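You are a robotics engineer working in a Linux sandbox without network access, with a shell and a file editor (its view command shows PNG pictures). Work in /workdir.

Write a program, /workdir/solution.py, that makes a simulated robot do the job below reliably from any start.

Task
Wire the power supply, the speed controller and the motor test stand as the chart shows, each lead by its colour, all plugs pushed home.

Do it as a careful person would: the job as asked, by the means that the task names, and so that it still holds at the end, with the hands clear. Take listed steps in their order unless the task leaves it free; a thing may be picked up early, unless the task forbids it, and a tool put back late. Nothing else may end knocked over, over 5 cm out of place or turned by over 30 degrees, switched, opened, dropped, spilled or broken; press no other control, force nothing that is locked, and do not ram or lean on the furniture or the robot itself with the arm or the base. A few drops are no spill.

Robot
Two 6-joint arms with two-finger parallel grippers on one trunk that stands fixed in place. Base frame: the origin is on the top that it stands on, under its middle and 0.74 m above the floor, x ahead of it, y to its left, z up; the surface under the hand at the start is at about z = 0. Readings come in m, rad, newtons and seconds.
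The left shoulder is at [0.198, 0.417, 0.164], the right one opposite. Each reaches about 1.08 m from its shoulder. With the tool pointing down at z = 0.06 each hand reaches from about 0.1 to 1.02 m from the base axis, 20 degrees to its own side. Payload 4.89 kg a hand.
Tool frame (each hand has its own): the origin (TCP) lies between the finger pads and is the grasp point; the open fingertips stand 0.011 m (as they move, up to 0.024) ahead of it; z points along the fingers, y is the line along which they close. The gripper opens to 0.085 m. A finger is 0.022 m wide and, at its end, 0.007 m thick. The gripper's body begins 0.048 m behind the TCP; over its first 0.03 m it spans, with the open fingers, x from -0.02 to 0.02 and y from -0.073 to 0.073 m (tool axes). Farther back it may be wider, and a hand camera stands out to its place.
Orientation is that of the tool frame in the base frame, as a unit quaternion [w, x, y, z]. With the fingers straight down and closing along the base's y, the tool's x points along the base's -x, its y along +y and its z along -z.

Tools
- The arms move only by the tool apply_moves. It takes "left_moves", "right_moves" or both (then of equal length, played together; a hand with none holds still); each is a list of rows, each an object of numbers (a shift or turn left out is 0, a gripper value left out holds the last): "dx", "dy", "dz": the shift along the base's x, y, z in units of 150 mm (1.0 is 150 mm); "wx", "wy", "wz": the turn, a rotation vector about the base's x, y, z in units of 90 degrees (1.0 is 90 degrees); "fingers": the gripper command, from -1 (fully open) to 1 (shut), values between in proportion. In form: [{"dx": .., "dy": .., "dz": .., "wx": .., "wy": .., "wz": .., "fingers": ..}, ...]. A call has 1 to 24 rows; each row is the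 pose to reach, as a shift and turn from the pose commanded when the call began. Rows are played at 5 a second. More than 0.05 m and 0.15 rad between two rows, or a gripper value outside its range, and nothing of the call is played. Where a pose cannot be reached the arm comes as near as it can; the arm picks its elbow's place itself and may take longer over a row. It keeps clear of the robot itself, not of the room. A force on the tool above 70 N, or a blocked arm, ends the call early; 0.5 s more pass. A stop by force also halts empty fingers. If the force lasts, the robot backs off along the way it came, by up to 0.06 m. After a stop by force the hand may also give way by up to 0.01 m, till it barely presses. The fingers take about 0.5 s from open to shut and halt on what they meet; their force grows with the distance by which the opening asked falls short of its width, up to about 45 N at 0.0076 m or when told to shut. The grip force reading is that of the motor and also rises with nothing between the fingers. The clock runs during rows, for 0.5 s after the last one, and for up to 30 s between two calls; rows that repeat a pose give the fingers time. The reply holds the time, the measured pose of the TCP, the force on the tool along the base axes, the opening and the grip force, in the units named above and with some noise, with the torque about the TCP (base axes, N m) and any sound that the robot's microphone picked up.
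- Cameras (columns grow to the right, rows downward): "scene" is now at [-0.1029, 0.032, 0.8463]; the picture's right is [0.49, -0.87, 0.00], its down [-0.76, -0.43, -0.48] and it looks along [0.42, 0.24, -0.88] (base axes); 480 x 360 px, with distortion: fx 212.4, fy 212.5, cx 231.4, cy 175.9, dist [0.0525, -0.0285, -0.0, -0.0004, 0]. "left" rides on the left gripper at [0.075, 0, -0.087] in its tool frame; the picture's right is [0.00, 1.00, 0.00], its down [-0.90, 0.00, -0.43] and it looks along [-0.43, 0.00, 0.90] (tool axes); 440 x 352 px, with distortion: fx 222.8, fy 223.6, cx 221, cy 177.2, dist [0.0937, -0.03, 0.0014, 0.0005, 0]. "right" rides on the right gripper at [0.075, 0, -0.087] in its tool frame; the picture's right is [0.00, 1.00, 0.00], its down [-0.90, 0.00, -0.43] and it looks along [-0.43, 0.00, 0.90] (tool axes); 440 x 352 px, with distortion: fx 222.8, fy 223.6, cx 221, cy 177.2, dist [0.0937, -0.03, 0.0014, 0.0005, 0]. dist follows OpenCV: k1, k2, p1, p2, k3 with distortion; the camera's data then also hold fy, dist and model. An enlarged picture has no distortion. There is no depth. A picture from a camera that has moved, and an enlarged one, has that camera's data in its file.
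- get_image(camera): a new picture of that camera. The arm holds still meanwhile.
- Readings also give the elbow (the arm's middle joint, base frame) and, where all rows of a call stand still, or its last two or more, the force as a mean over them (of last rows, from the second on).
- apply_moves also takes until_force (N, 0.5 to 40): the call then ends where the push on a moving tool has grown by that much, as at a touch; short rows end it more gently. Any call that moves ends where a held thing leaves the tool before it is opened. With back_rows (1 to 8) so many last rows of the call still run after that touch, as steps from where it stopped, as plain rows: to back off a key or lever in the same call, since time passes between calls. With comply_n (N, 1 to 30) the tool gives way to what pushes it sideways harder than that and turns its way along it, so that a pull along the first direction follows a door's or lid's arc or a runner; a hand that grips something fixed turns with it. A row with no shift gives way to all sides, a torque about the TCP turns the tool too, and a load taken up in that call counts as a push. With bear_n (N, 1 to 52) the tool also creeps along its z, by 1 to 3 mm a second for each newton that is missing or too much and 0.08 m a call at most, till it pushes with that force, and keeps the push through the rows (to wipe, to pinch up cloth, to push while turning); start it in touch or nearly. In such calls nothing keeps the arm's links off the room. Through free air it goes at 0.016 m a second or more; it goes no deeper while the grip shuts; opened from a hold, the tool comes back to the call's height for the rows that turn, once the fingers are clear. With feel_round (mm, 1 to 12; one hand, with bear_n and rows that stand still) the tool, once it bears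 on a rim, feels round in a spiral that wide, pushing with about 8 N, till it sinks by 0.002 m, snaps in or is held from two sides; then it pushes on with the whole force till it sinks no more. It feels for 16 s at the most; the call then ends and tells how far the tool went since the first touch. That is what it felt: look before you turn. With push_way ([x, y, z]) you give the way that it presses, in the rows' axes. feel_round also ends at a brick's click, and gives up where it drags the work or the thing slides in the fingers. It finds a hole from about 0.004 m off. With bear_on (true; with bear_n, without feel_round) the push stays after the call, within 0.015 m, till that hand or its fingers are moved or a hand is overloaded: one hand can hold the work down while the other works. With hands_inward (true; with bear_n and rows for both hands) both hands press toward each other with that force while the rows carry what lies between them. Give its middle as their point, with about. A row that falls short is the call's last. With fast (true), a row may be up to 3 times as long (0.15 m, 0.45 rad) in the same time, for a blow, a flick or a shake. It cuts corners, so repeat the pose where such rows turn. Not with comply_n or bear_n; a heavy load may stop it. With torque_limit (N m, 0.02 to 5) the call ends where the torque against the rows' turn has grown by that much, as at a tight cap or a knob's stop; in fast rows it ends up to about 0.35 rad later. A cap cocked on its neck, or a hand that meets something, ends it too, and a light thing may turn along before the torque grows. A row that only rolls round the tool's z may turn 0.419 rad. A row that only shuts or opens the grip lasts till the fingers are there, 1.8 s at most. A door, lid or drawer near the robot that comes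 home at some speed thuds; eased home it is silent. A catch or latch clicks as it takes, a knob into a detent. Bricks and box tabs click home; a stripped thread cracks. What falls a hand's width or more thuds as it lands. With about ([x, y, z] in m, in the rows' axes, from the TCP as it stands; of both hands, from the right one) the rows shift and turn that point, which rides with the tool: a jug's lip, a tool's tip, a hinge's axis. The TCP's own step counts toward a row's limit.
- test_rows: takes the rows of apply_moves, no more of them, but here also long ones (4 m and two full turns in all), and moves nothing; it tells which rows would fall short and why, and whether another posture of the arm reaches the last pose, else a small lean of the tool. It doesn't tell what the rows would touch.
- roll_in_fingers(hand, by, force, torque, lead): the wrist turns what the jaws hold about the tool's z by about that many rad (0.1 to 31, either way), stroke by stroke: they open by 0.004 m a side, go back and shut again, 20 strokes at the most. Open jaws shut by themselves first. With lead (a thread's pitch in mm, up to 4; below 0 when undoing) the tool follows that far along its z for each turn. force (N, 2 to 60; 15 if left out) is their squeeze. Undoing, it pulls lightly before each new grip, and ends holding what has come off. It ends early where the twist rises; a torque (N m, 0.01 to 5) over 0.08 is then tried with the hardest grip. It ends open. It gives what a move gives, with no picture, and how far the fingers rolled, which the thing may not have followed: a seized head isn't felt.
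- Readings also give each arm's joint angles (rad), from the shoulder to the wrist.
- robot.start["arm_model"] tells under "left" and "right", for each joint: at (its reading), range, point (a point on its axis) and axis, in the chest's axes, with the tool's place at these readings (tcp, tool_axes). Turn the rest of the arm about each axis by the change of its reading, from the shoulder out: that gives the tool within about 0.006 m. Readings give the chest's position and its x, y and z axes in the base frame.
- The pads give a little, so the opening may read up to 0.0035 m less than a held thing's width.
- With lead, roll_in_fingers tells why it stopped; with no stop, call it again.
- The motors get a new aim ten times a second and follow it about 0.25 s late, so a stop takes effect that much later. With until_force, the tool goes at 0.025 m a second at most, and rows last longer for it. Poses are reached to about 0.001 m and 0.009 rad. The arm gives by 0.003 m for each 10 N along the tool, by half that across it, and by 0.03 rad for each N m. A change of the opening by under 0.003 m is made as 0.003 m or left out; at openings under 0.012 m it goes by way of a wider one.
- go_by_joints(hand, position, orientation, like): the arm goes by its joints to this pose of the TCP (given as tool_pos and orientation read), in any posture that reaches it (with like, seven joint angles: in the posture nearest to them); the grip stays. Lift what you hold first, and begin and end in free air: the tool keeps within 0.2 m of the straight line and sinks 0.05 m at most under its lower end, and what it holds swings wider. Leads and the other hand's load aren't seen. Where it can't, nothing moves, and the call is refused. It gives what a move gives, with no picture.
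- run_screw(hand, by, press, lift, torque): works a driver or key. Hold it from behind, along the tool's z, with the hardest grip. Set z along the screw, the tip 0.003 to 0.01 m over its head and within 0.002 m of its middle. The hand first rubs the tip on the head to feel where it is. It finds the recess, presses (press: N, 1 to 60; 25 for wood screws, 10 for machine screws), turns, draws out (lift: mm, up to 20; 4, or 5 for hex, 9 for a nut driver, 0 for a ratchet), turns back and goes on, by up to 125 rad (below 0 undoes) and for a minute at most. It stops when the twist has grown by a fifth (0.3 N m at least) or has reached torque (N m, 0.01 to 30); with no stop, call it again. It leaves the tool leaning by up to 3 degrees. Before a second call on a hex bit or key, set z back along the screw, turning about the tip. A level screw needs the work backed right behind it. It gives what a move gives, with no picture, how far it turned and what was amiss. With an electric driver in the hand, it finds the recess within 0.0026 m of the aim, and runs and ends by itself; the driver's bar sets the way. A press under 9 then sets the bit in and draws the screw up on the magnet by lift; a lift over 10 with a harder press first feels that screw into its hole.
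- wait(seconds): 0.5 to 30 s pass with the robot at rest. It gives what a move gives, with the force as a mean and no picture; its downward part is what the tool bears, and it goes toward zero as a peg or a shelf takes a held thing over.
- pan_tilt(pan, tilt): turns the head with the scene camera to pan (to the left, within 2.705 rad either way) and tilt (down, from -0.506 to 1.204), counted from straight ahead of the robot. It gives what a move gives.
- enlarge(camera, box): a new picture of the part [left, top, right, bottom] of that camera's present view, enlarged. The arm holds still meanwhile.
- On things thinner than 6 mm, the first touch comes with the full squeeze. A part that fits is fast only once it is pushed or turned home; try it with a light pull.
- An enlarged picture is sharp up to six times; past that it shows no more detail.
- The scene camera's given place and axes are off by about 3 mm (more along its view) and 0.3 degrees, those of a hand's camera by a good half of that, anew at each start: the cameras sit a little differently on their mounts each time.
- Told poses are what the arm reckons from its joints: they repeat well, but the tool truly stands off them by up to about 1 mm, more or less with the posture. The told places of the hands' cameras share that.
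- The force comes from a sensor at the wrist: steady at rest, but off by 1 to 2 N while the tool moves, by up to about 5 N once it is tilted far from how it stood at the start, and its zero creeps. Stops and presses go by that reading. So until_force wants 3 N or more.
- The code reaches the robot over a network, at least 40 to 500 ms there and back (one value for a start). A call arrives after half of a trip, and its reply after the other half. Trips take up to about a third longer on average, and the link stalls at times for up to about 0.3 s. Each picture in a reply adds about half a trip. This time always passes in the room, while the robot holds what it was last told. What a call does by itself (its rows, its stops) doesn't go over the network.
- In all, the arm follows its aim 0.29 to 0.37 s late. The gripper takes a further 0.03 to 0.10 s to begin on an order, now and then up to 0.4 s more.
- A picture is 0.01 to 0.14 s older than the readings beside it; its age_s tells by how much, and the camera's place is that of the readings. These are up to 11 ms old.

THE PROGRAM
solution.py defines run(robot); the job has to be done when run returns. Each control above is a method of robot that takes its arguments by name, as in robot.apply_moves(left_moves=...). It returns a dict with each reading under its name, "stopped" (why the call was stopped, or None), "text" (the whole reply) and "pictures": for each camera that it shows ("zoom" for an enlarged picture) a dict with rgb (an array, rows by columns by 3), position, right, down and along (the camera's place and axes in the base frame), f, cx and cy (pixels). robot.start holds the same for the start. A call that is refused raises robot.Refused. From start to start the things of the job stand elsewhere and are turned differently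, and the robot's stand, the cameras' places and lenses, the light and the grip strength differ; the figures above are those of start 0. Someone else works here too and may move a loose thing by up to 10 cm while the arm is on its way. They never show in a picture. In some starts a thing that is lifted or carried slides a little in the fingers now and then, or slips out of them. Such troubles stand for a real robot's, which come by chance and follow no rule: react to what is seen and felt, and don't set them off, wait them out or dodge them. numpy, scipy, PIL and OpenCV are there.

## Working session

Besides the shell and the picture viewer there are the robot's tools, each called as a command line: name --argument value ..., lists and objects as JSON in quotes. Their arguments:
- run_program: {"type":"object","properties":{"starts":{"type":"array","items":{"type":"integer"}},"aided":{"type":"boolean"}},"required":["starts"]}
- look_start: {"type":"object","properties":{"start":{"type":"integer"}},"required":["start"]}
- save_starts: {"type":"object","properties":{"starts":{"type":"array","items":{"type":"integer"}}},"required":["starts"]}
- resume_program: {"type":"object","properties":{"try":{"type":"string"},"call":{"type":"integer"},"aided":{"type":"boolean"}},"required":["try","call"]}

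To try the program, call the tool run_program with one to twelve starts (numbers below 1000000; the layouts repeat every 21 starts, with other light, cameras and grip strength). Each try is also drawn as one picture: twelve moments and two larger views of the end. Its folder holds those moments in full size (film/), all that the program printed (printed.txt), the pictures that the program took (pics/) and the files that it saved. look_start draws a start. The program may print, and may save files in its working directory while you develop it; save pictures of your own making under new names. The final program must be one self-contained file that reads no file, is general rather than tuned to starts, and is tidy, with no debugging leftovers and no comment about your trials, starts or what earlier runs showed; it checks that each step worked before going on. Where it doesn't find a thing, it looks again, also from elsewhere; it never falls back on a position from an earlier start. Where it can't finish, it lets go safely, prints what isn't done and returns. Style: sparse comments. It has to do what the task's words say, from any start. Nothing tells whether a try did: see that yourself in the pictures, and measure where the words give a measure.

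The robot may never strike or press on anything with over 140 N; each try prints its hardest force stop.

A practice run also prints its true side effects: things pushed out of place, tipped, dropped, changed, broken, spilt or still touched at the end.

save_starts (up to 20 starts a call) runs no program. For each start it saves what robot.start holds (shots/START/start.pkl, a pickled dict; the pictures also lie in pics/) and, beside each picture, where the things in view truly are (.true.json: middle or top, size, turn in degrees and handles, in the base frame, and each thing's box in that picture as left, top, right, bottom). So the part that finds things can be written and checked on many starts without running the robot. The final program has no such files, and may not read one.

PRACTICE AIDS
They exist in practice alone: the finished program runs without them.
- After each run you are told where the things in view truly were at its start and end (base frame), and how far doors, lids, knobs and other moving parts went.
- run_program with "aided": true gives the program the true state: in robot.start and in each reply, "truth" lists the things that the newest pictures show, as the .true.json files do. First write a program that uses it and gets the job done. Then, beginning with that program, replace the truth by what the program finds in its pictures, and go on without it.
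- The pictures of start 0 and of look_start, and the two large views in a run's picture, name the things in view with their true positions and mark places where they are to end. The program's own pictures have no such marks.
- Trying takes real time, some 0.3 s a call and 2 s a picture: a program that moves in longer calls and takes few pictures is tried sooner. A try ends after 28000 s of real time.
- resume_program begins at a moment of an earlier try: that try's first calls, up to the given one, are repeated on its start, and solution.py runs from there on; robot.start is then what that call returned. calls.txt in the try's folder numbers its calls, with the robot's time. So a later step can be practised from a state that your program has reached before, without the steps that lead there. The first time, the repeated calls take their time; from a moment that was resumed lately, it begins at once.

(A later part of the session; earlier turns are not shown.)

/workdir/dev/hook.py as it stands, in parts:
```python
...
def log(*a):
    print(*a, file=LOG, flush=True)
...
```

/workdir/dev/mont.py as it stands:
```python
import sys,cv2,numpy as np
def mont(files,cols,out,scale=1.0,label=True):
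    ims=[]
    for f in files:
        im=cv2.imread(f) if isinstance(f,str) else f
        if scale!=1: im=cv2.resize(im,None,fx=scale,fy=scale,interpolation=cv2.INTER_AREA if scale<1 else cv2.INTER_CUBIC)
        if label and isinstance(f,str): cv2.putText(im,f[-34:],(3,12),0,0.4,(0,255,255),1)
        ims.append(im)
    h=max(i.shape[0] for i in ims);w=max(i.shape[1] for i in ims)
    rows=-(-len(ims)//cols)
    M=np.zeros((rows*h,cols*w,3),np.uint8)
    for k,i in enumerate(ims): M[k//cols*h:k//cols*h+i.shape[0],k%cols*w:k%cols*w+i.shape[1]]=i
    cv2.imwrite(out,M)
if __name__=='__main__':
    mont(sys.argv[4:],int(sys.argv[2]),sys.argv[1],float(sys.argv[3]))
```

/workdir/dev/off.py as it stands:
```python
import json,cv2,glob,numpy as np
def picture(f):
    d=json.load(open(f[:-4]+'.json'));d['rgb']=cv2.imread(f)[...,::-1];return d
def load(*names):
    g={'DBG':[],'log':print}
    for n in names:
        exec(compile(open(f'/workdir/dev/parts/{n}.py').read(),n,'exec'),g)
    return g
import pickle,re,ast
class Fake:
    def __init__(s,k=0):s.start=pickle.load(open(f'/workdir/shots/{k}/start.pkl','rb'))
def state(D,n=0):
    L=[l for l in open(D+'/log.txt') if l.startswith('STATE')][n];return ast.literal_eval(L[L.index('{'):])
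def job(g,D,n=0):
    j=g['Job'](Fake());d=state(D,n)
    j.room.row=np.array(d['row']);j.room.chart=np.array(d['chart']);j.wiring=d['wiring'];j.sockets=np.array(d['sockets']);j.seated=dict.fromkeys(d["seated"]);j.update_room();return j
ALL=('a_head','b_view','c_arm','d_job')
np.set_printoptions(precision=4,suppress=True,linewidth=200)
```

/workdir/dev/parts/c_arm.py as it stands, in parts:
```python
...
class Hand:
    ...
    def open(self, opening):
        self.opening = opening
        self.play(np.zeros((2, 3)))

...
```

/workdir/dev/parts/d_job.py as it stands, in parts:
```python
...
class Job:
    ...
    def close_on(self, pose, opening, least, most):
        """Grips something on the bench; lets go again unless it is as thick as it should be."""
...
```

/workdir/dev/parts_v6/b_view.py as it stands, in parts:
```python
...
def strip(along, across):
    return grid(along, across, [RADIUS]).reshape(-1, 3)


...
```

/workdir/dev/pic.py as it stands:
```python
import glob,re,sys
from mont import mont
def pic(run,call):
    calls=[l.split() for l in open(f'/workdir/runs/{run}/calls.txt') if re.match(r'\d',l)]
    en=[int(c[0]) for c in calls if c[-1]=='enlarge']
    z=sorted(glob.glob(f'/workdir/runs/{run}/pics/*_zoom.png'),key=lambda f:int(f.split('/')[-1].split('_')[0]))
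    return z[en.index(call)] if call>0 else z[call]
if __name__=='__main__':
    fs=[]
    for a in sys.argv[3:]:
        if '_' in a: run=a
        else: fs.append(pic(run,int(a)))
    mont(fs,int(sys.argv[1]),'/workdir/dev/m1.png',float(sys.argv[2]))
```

View /workdir/dev/m1.png

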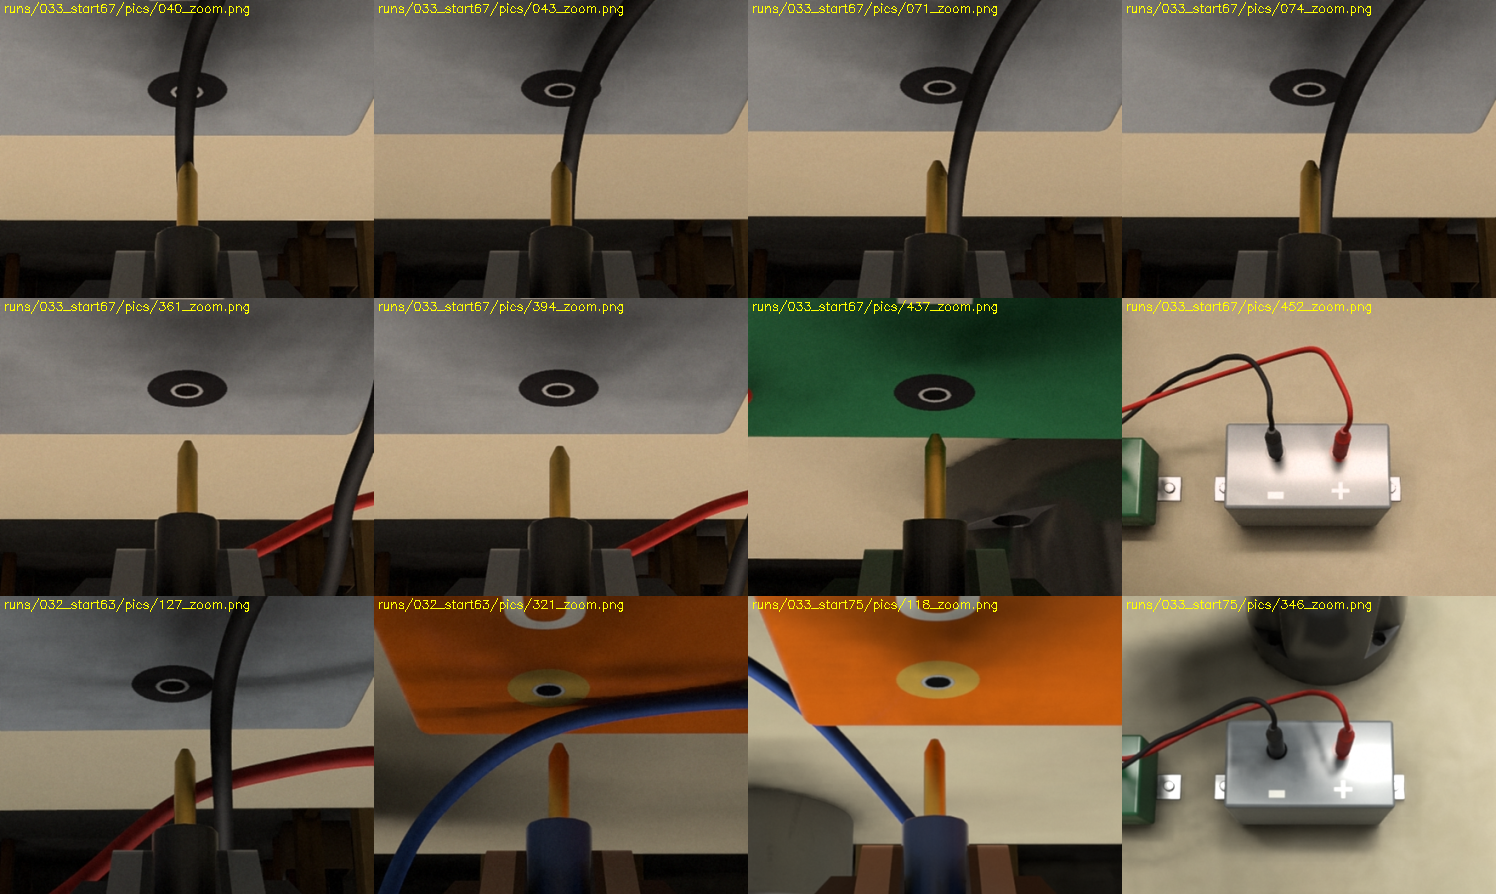

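```bash
cd /workdir/dev; python3 pic.py 4 .85 033_start67 301 303 326 328 330 358 360 362 366 376 -2 -1; grep STATE ../runs/033_start67/log.txt | head -1 | cut -c1-100; cat > lands.py <<'E'
import re,glob,sys
import numpy as np
for r in sorted(sum((glob.glob(f'/workdir/runs/{a}*') for a in sys.argv[1:]),[])):
    L=open(r+'/log.txt').read().split('\n'); cur=None; out=[]
    for l in L:
        if l.startswith('CHOSE'): col=l.split()[1]
        m=re.match(r'LANDING (\S+) (.*) \[(.*)\] (\S+) (\S+)',l)
        if m: cur=(col,m.group(2),np.array(m.group(3).split(),float),float(m.group(4)),float(m.group(5)))
        m=re.match(r' +close \[(.*?)\] (\S+) ',l)
        if cur and m:
            p=np.array(m.group(1).split(),float); s=np.sign(cur[3]); d=(p-cur[2])*1e3
            out.append('%s/%s %+.0f %+.0f %+.0f'%(cur[0][:3],cur[1][0]+cur[1][-1],d[0],d[1]*s,s*((float(m.group(2))-cur[3]+180)%360-180))); cur=None
        if cur and l.startswith('SETBACK'): out.append('%s/%s ***'%(cur[0][:3],cur[1][0]+cur[1][-1])); cur=None
    print(r[-2:],' | '.join(out))
E
python3 lands.py 032 033
```

```text
STATE 14 {'row': [0.22533, 0.43968, -0.00038], 'chart': [0.4567, 0.3456, -0.0889], 'wiring': {'black
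63 red/c+ +14 +26 +7 | bla/s- -27 -45 +31 | blu/UU *** | whi/CC -3 -3 -24 | blu/UU *** | blu/UU -46 -43 +22 | blu/BB +17 -31 +13 | yel/VV -26 -8 +13
64 red/c+ +1 +16 +14 | blu/UU -30 +6 -19 | whi/CC -1 +10 +5 | yel/VV -28 -19 +20 | bla/c- +6 +59 -6
65 red/c+ -26 -3 +11 | blu/UU -23 +3 -10 | whi/CC -16 +23 -4 | bla/c- -24 +2 +15 | yel/AA -42 -31 +11 | yel/VV +14 -61 +8
66 red/s+ +18 +26 +14 | blu/BB +3 -5 -22 | whi/CC -30 +24 -25 | bla/c- -8 +39 +2 | yel/AA -2 +14 -6
69 red/s+ -18 -27 +27 | blu/UU -12 +6 -11 | blu/UU -3 -5 +13 | whi/CC +0 +31 +9 | yel/VV -24 +20 +16 | bla/s- -16 -16 +25
71 red/c+ -4 +2 +13 | blu/BB -39 +33 -9 | whi/CC -21 +41 +14 | yel/VV +10 -6 -1 | bla/c- -15 +3 +13
72 bla/c- +6 +30 +3 | red/c+ -21 +1 +10 | blu/UU -19 -7 -3 | whi/CC -0 +6 +7 | yel/AA -9 +13 -0
76 red/c+ -29 -13 +15 | blu/UU -19 -7 -24 | bla/c- +28 +33 -22 | whi/CC -25 +4 -13 | yel/VV -3 -8 +4
67 bla/s- *** | red/s+ +6 -13 +19 | blu/UU -31 -4 +7 | whi/CC -24 +17 -21 | yel/VV -12 +6 +23 | bla/s- *** | bla/s- ***
68 red/s+ +15 +29 +17 | blu/BB -15 +3 -20 | whi/CC -12 +32 +11 | yel/AA +23 -43 +157 | bla/s- -4 +15 -1
70 red/c+ -28 -10 +15 | blu/UU -20 -0 -13 | bla/c- -25 -18 +8 | whi/CC -16 -5 +10 | yel/VV +15 -1 -4
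73 red/c+ -23 +9 +7 | bla/c- -22 -5 +10 | blu/UU -24 +18 -7 | whi/CC -29 -2 +8 | yel/VV -13 -7 +4
74 red/c+ *** | blu/UU -25 -35 +37 | whi/CC -20 +8 -6 | yel/VV -1 +13 +3 | bla/c- +30 +34 -18
75 red/c+ -64 +8 +45 | blu/UU +9 -67 -20 | whi/CC -14 +17 +11 | yel/VV +8 +1 +7 | bla/c- +6 +59 -6
77 red/c+ +7 +14 -20 | blu/UU -16 +20 -3 | blu/UU +21 +20 +1 | whi/CC -32 +26 -24 | bla/s- -7 +49 +4 | yel/VV -33 +18 +18
78 red/c+ -27 +0 +14 | blu/UU -23 +7 -11 | whi/CC -19 -4 +9 | bla/c- +30 -74 -48 | yel/AA -10 +11 +1
79 red/c+ -28 -6 +22 | blu/UU -22 +4 -17 | whi/CC -15 -5 +9 | yel/VV -28 -24 +7 | yel/AA +16 -52 -9 | bla/c- +6 +44 -15
80 red/c+ -28 -7 +9 | red/c+ *** | red/c+ *** | red/c+ *** | blu/UU -18 +38 -2 | whi/CC -16 -4 +5 | yel/VV +1 +34 +7 | bla/c- -26 -15 +15 | bla/c- ***
81 red/c+ -66 +7 +45 | blu/UU -18 -8 -10 | blu/UU +16 -23 -62 | whi/CC -8 +5 +9 | yel/AA -24 +12 -17 | bla/c- +3 +49 -16
82 red/s+ -34 +9 +17 | blu/UU +5 +16 -4 | whi/CC *** | yel/AA -11 +12 -16 | bla/c- -34 -45 +17
```

View /workdir/dev/m1.png

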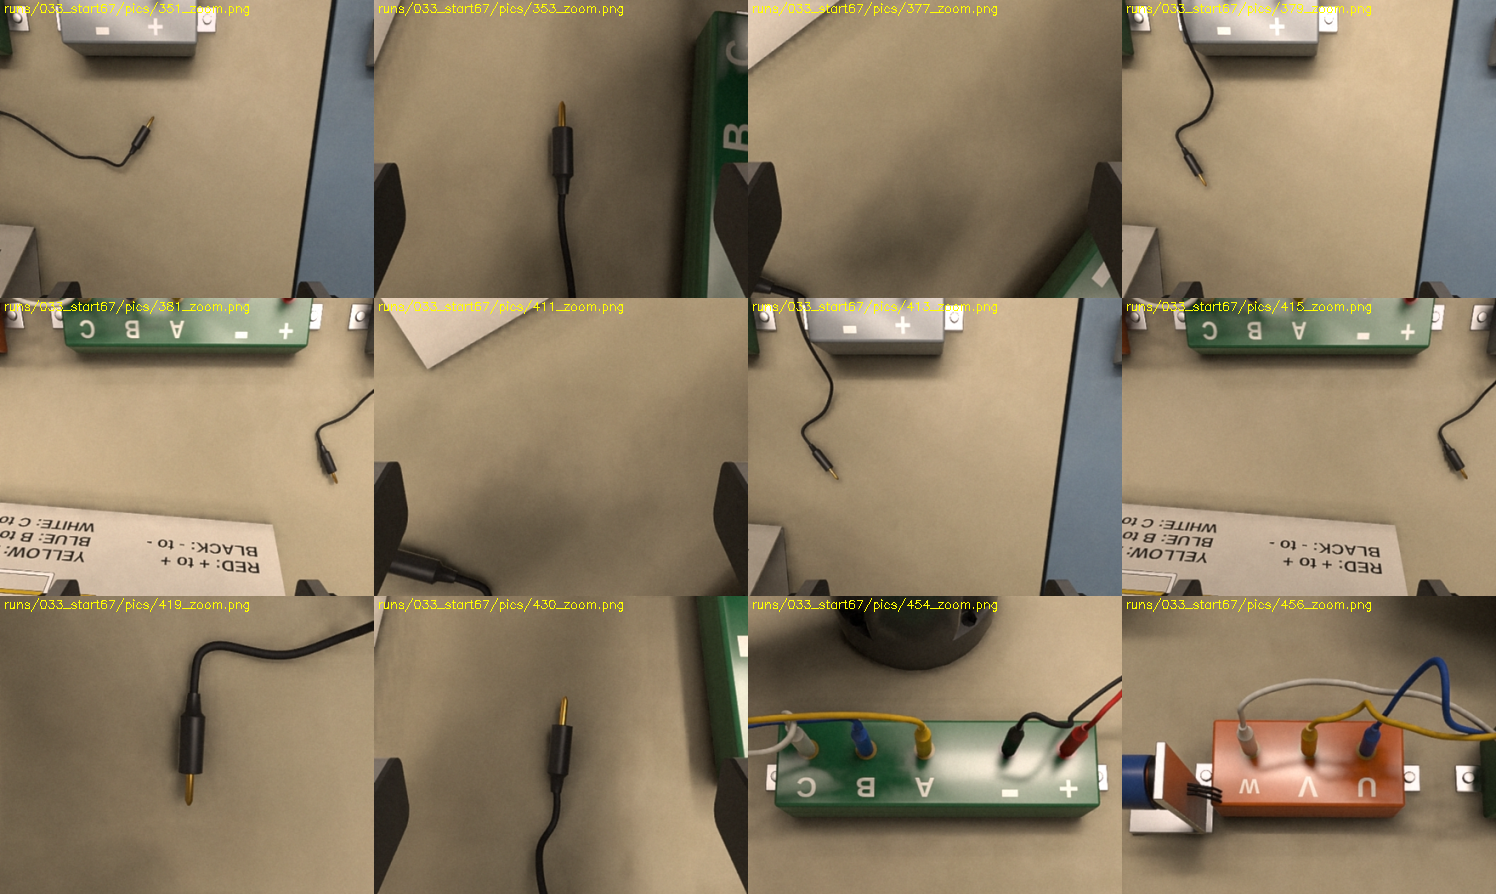

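View /workdir/runs/033_start78/film/09_846s.png

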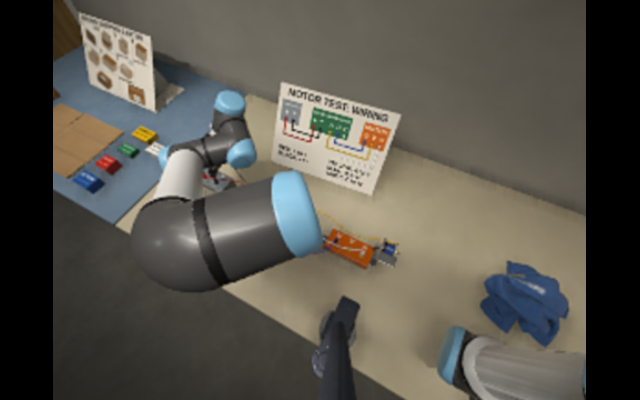

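```bash
cd /workdir/dev; cp -r parts parts_v7; grep -n "STATE" ../runs/033_start78/log.txt | cut -c1-20 | tr '\n' ' '; cat t_plan.py
```

```text
15:STATE 14 {'row':  64:STATE 44 {'row':  72:STATE2 50 {'row': 97:STATE3 69 {'row': 98:STATE 69 {'row':  144:STATE 99 {'row': 155:STATE 107 {'row' 177:STATE2 119 {'row 199:STATE3 135 {'row 200:STATE 135 {'row' 246:STATE 166 {'row' 254:STATE2 172 {'row 277:STATE3 189 {'row 278:STATE 189 {'row' 321:STATE 219 {'row' 333:STATE2 228 {'row 387:STATE 264 {'row' 390:STATE 265 {'row' 393:STATE 266 {'row' 396:STATE 267 {'row' 399:STATE 268 {'row' 402:STATE 269 {'row' 405:STATE 270 {'row' 408:STATE 271 {'row' 411:STATE 272 {'row' 414:STATE 273 {'row' 417:STATE 274 {'row' 420:STATE 275 {'row' 461:STATE 305 {'row' 470:STATE2 312 {'row 493:STATE3 329 {'row 494:STATE 329 {'row' from off import *
import time,sys
from t_dbg import why
g=load(*ALL);globals().update(g)
W={'black': (1, 3), 'red': (0, 2), 'blue': (5, 7), 'white': (6, 9), 'yellow': (4, 8)}
def at(j,pose):
    q=Rotation.from_matrix(tool_axes(pose)).as_quat();j.hand.reply={**j.hand.reply,'left_tool_pos':list(pose[:3]),'left_orientation':[q[3],*q[:3]]}
for k,d in pickle.load(open('cache.pkl','rb')).items():
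    if len(sys.argv)>1 and str(k) not in sys.argv[1:]:continue
    j=Job(Fake());j.room.row=d['row'];j.room.chart=d['chart'];j.sockets=place(d['row'],SOCKET_AT);j.wiring=W;j.update_room()
    j.plugs={c:[Plug(*p) for p in P] for c,P in d['plugs'].items()};j.cords=dict(d['cords'])
    print('== start',k,'row',d['row'][1].round(2),'chart',d['chart'].round(2))
    while j.open_colours():
        t=time.time();c,gr=j.choose();s='%-6s grasp %s'%(c,'NONE' if gr is None else '%.2f'%gr.cost)
        if gr and not gr.pose[4]:
            j.colour=c;b=next(j.berths(gr.plug.front),None);s+=' LAY %s'%(b and ((b.front-gr.plug.front)[:2].round(2),round(np.degrees(wrap(b.bearing-gr.plug.bearing)))),);gr=j.grasp(b)
        if gr is None:
            P=next(j.pinches(j.cords[c],j.other_leads(c),np.median(j.cords[c],0)),None);s+=' pinch %s'%(None if P is None else P.round(2))
        try:way,L=j.plan_landing(c,shifted(gr.pose,.035*UP) if gr else np.array([.38,j.room.row[1],.2,np.pi,0]))
        except Setback:print(s,'NO LANDING');j.seated.update(dict.fromkeys(W[c]));continue
        pl=L.plug
        s+=' way %d | %-12s b%4.0f land %.2f %s %4.0f turn %4.0f/%3.0f'%(len(way),SOCKETS[L.socket],np.degrees(L.poses[-1][3]),L.cost,(pl.front-[*d['row'][:2],0])[:2].round(2),np.degrees(pl.bearing),np.degrees(L.poses[0][3]),np.degrees(L.poses[0][4]))
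        j.seated[L.socket]=None;j.update_room();j.colour=c;G=[j.grasp(pl,j.other_leads(c))];G=G if G[0].pose[4] else [j.grasp(next(j.berths(pl.front)))._replace(cost=9)];s2=sum(W[c])-L.socket
        at(j,shifted(G[0].pose,.03*UP));r=j.room.first_clear(j.hand.pose,j.arches(L.socket,s2),.012,j.tether())
        s+=' | 2nd %.2f '%G[0].cost+('NO WAY' if r is None else 'b%4.0f back %.2f z %.2f %.2f'%(np.degrees(r[-1][3]),r[-1][0]-r[2][0],r[0][2],r[2][2]))
        if r is None:
            T=j.tether()
            for n,way in enumerate(j.arches(L.socket,s2)):
                if n in (0,12):
                    P=[j.room.unwound(p) for p in (j.hand.pose,*way)]
                    s+='\n     start %.3f '%j.room.clearance(P[0][None],.012)+str([(round(np.degrees(b[3])),why(j.room,steps([a,b]))) +(() if T(steps([a,b])) else ('TETHER',)) for a,b in zip(P,P[1:]) if j.room.clearance(steps([a,b]),.012)<.015 or not T(steps([a,b]))])
        j.seated[s2]=None;j.update_room();j.cords[c]=np.zeros((0,3));print(s,'%.1fs'%(time.time()-t))
```

```bash
cd /workdir/dev; cat ../runs/032*/log.txt ../runs/033*/log.txt | grep "  held" | awk '{print $NF}' | sort | uniq -c; for r in ../runs/032* ../runs/033*; do grep -B1 "  held.* 0\.\(69\|7\|68\)$" $r/log.txt | grep sight | awk -v r=$(basename $r) '{printf "%s %s ", r, $1}'; done; echo; cat ../runs/032*/log.txt ../runs/033*/log.txt | grep "close_on.*mv5" | awk '{for(i=1;i<=NF;i++) if($i~/^w0/) w=$i; print}' | python3 -c "
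import sys,re,numpy as np
F=[];Z=[]
for l in sys.stdin:
    m=re.search(r'p\[(.*?)\].*F\[(.*?)\].* g(\d+)',l)
    if int(m.group(3))<10: F.append(float(m.group(2).split()[2]));Z.append(float(m.group(1).split()[2]))
F=np.array(F);Z=np.array(Z);o=np.argsort(F)[-20:];print(len(F),np.c_[F[o],Z[o]].T)"
```

```text
      1 0.53
      3 0.55
      1 0.56
      2 0.57
      3 0.58
      1 0.59
      3 0.6
      1 0.64
      1 0.65
      3 0.66
      1 0.67
      1 0.68
      3 0.69
      1 0.7
    228 0.71
032_start63 100 032_start65 297 033_start67 32 033_start67 53 033_start67 55 
243 [[8.20e+00 8.70e+00 9.10e+00 9.40e+00 9.90e+00 1.02e+01 1.04e+01 1.08e+01
  1.15e+01 1.26e+01 1.30e+01 1.50e+01 2.58e+01 2.67e+01 2.80e+01 2.86e+01
  3.60e+01 3.85e+01 4.43e+01 4.59e+01]
 [2.67e-02 2.71e-02 2.70e-02 2.67e-02 2.69e-02 2.78e-02 2.65e-02 2.73e-02
  2.73e-02 2.83e-02 2.95e-02 2.87e-02 3.45e-02 3.38e-02 3.29e-02 3.32e-02
  3.47e-02 3.44e-02 3.51e-02 3.41e-02]]
```

```bash
cd /workdir/dev; cat > hits.py <<'E'
import re,glob,sys
from pic import pic
from mont import mont
fs=[]
for r in sorted(sum((glob.glob(f'/workdir/runs/{a}*') for a in sys.argv[1:]),[])):
    L=open(r+'/log.txt').read().split('\n')
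    for i,l in enumerate(L):
        m=re.match(r' *(\d+) close_on.*mv.*p\[(.*?)\] (\S+).*F\[(.*?)\].* w(\S+) g(\d+)',l)
        if m and int(m.group(6))<10 and (float(m.group(4).split()[2])>11 or 'stopped' in l):
            c=[x for x in L[i-4:i] if 'close [' in x]; n=[int(x.split()[0]) for x in L[:i] if 'look_close' in x][-1]
            print(r[-11:],m.group(1),m.group(2),m.group(3),m.group(4),m.group(5),'->',re.findall(r'w0\S+',L[i+1]),c and c[0].strip()[:130], L[i+3][:50] if 'SETB' in L[i+3] else '')
            fs.append(pic(r.split('/')[-1],n))
mont(fs,4,'/workdir/dev/m1.png',.85)
E
python3 hits.py 032 033
```

```text
032_start63 62 0.3587 0.3192 0.0273 279/45 -2.4 -1.1 11.5 0.0248 -> ['w0.0115'] close [0.3658 0.2906 0.006 ] 290.0 1.8 off [-0.0002  0.002 ] (0.9, array([279.,  45.])) 
032_start65 268 0.2618 0.1779 0.0283 69/-0 -2.  -4.7 12.6 0.0175 -> ['w0.0029'] [] 
033_start73 46 0.3401 0.2252 0.0344 269/46 -0.3 -2.6 38.5 0.0352 -> ['w0.0120'] close [0.3501 0.1995 0.006 ] 308.0 1.78 off [-0.0233 -0.0087] (1.21, array([268.,  45.])) 
033_start74 59 0.3463 0.2445 0.0351 272/46 -3.  -0.4 44.3 0.0269 -> ['w0.0122'] close [0.3515 0.2157 0.006 ] 289.0 1.8 off [ 0.0016 -0.0003] (1.0, array([272.,  45.])) 
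033_start74 169 0.3356 0.3098 0.0332 51/47  9.1  3.7 28.6 0.0248 -> ['w0.0116'] close [0.3536 0.3288 0.006 ] 39.0 1.7 off [-0.0203  0.0084] (1.2, array([51., 45.])) 
033_start75 110 0.3442 0.0223 0.0338 62/46  6.3  7.4 26.7 0.0308 -> ['w0.0123'] close [0.3634 0.0402 0.006 ] 28.0 1.79 off [0.0006 0.0001] (1.33, array([63., 45.])) 
033_start78 103 0.3389 0.2715 0.0347 42/47  1.2  3.1 36.  0.0256 -> ['w0.0084'] close [0.3618 0.2877 0.006 ] 31.0 1.8 off [-0.0234  0.0068] (1.1, array([42., 45.])) SETBACK the fingers do not hold the blue lead alon
033_start78 104 0.3388 0.271  0.0329 42/46  1.1  1.6 28.  0.0084 -> ['w0.0248'] close [0.3618 0.2877 0.006 ] 31.0 1.8 off [-0.0234  0.0068] (1.1, array([42., 45.])) 
033_start80 47 0.3179 0.2285 0.0341 260/46 -4.3 -3.6 45.9 0.0353 -> ['w0.0109'] close [0.3268 0.2014 0.006 ] 300.0 1.78 off [-0.028   0.0074] (1.68, array([260.,  45.])) 
033_start81 44 0.3288 0.3002 0.0287 266/45 -0.9 -0.4 15.  0.0257 -> ['w0.0121'] close [0.329  0.2707 0.006 ] 277.0 1.8 off [-0.0002 -0.0004] (0.51, array([265.,  45.])) 
033_start81 98 0.3306 0.2861 0.0345 222/-0  1.6 -4.5 25.8 0.0260 -> ['w0.0000'] close [0.3367 0.2962 0.006 ] 42.0 1.72 off [-0.0005 -0.0015] (1.23, array([222.,   0.])) SETBACK the fingers do not hold the blue lead alon
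033_start81 112 0.3316 0.2911 0.0295 220/-0 -0.9 -2.1 13.  0.0257 -> ['w0.0121'] close [0.3409 0.2999 0.006 ] 40.0 1.73 off [0.0009 0.0001] (1.05, array([220.,   0.])) 
```

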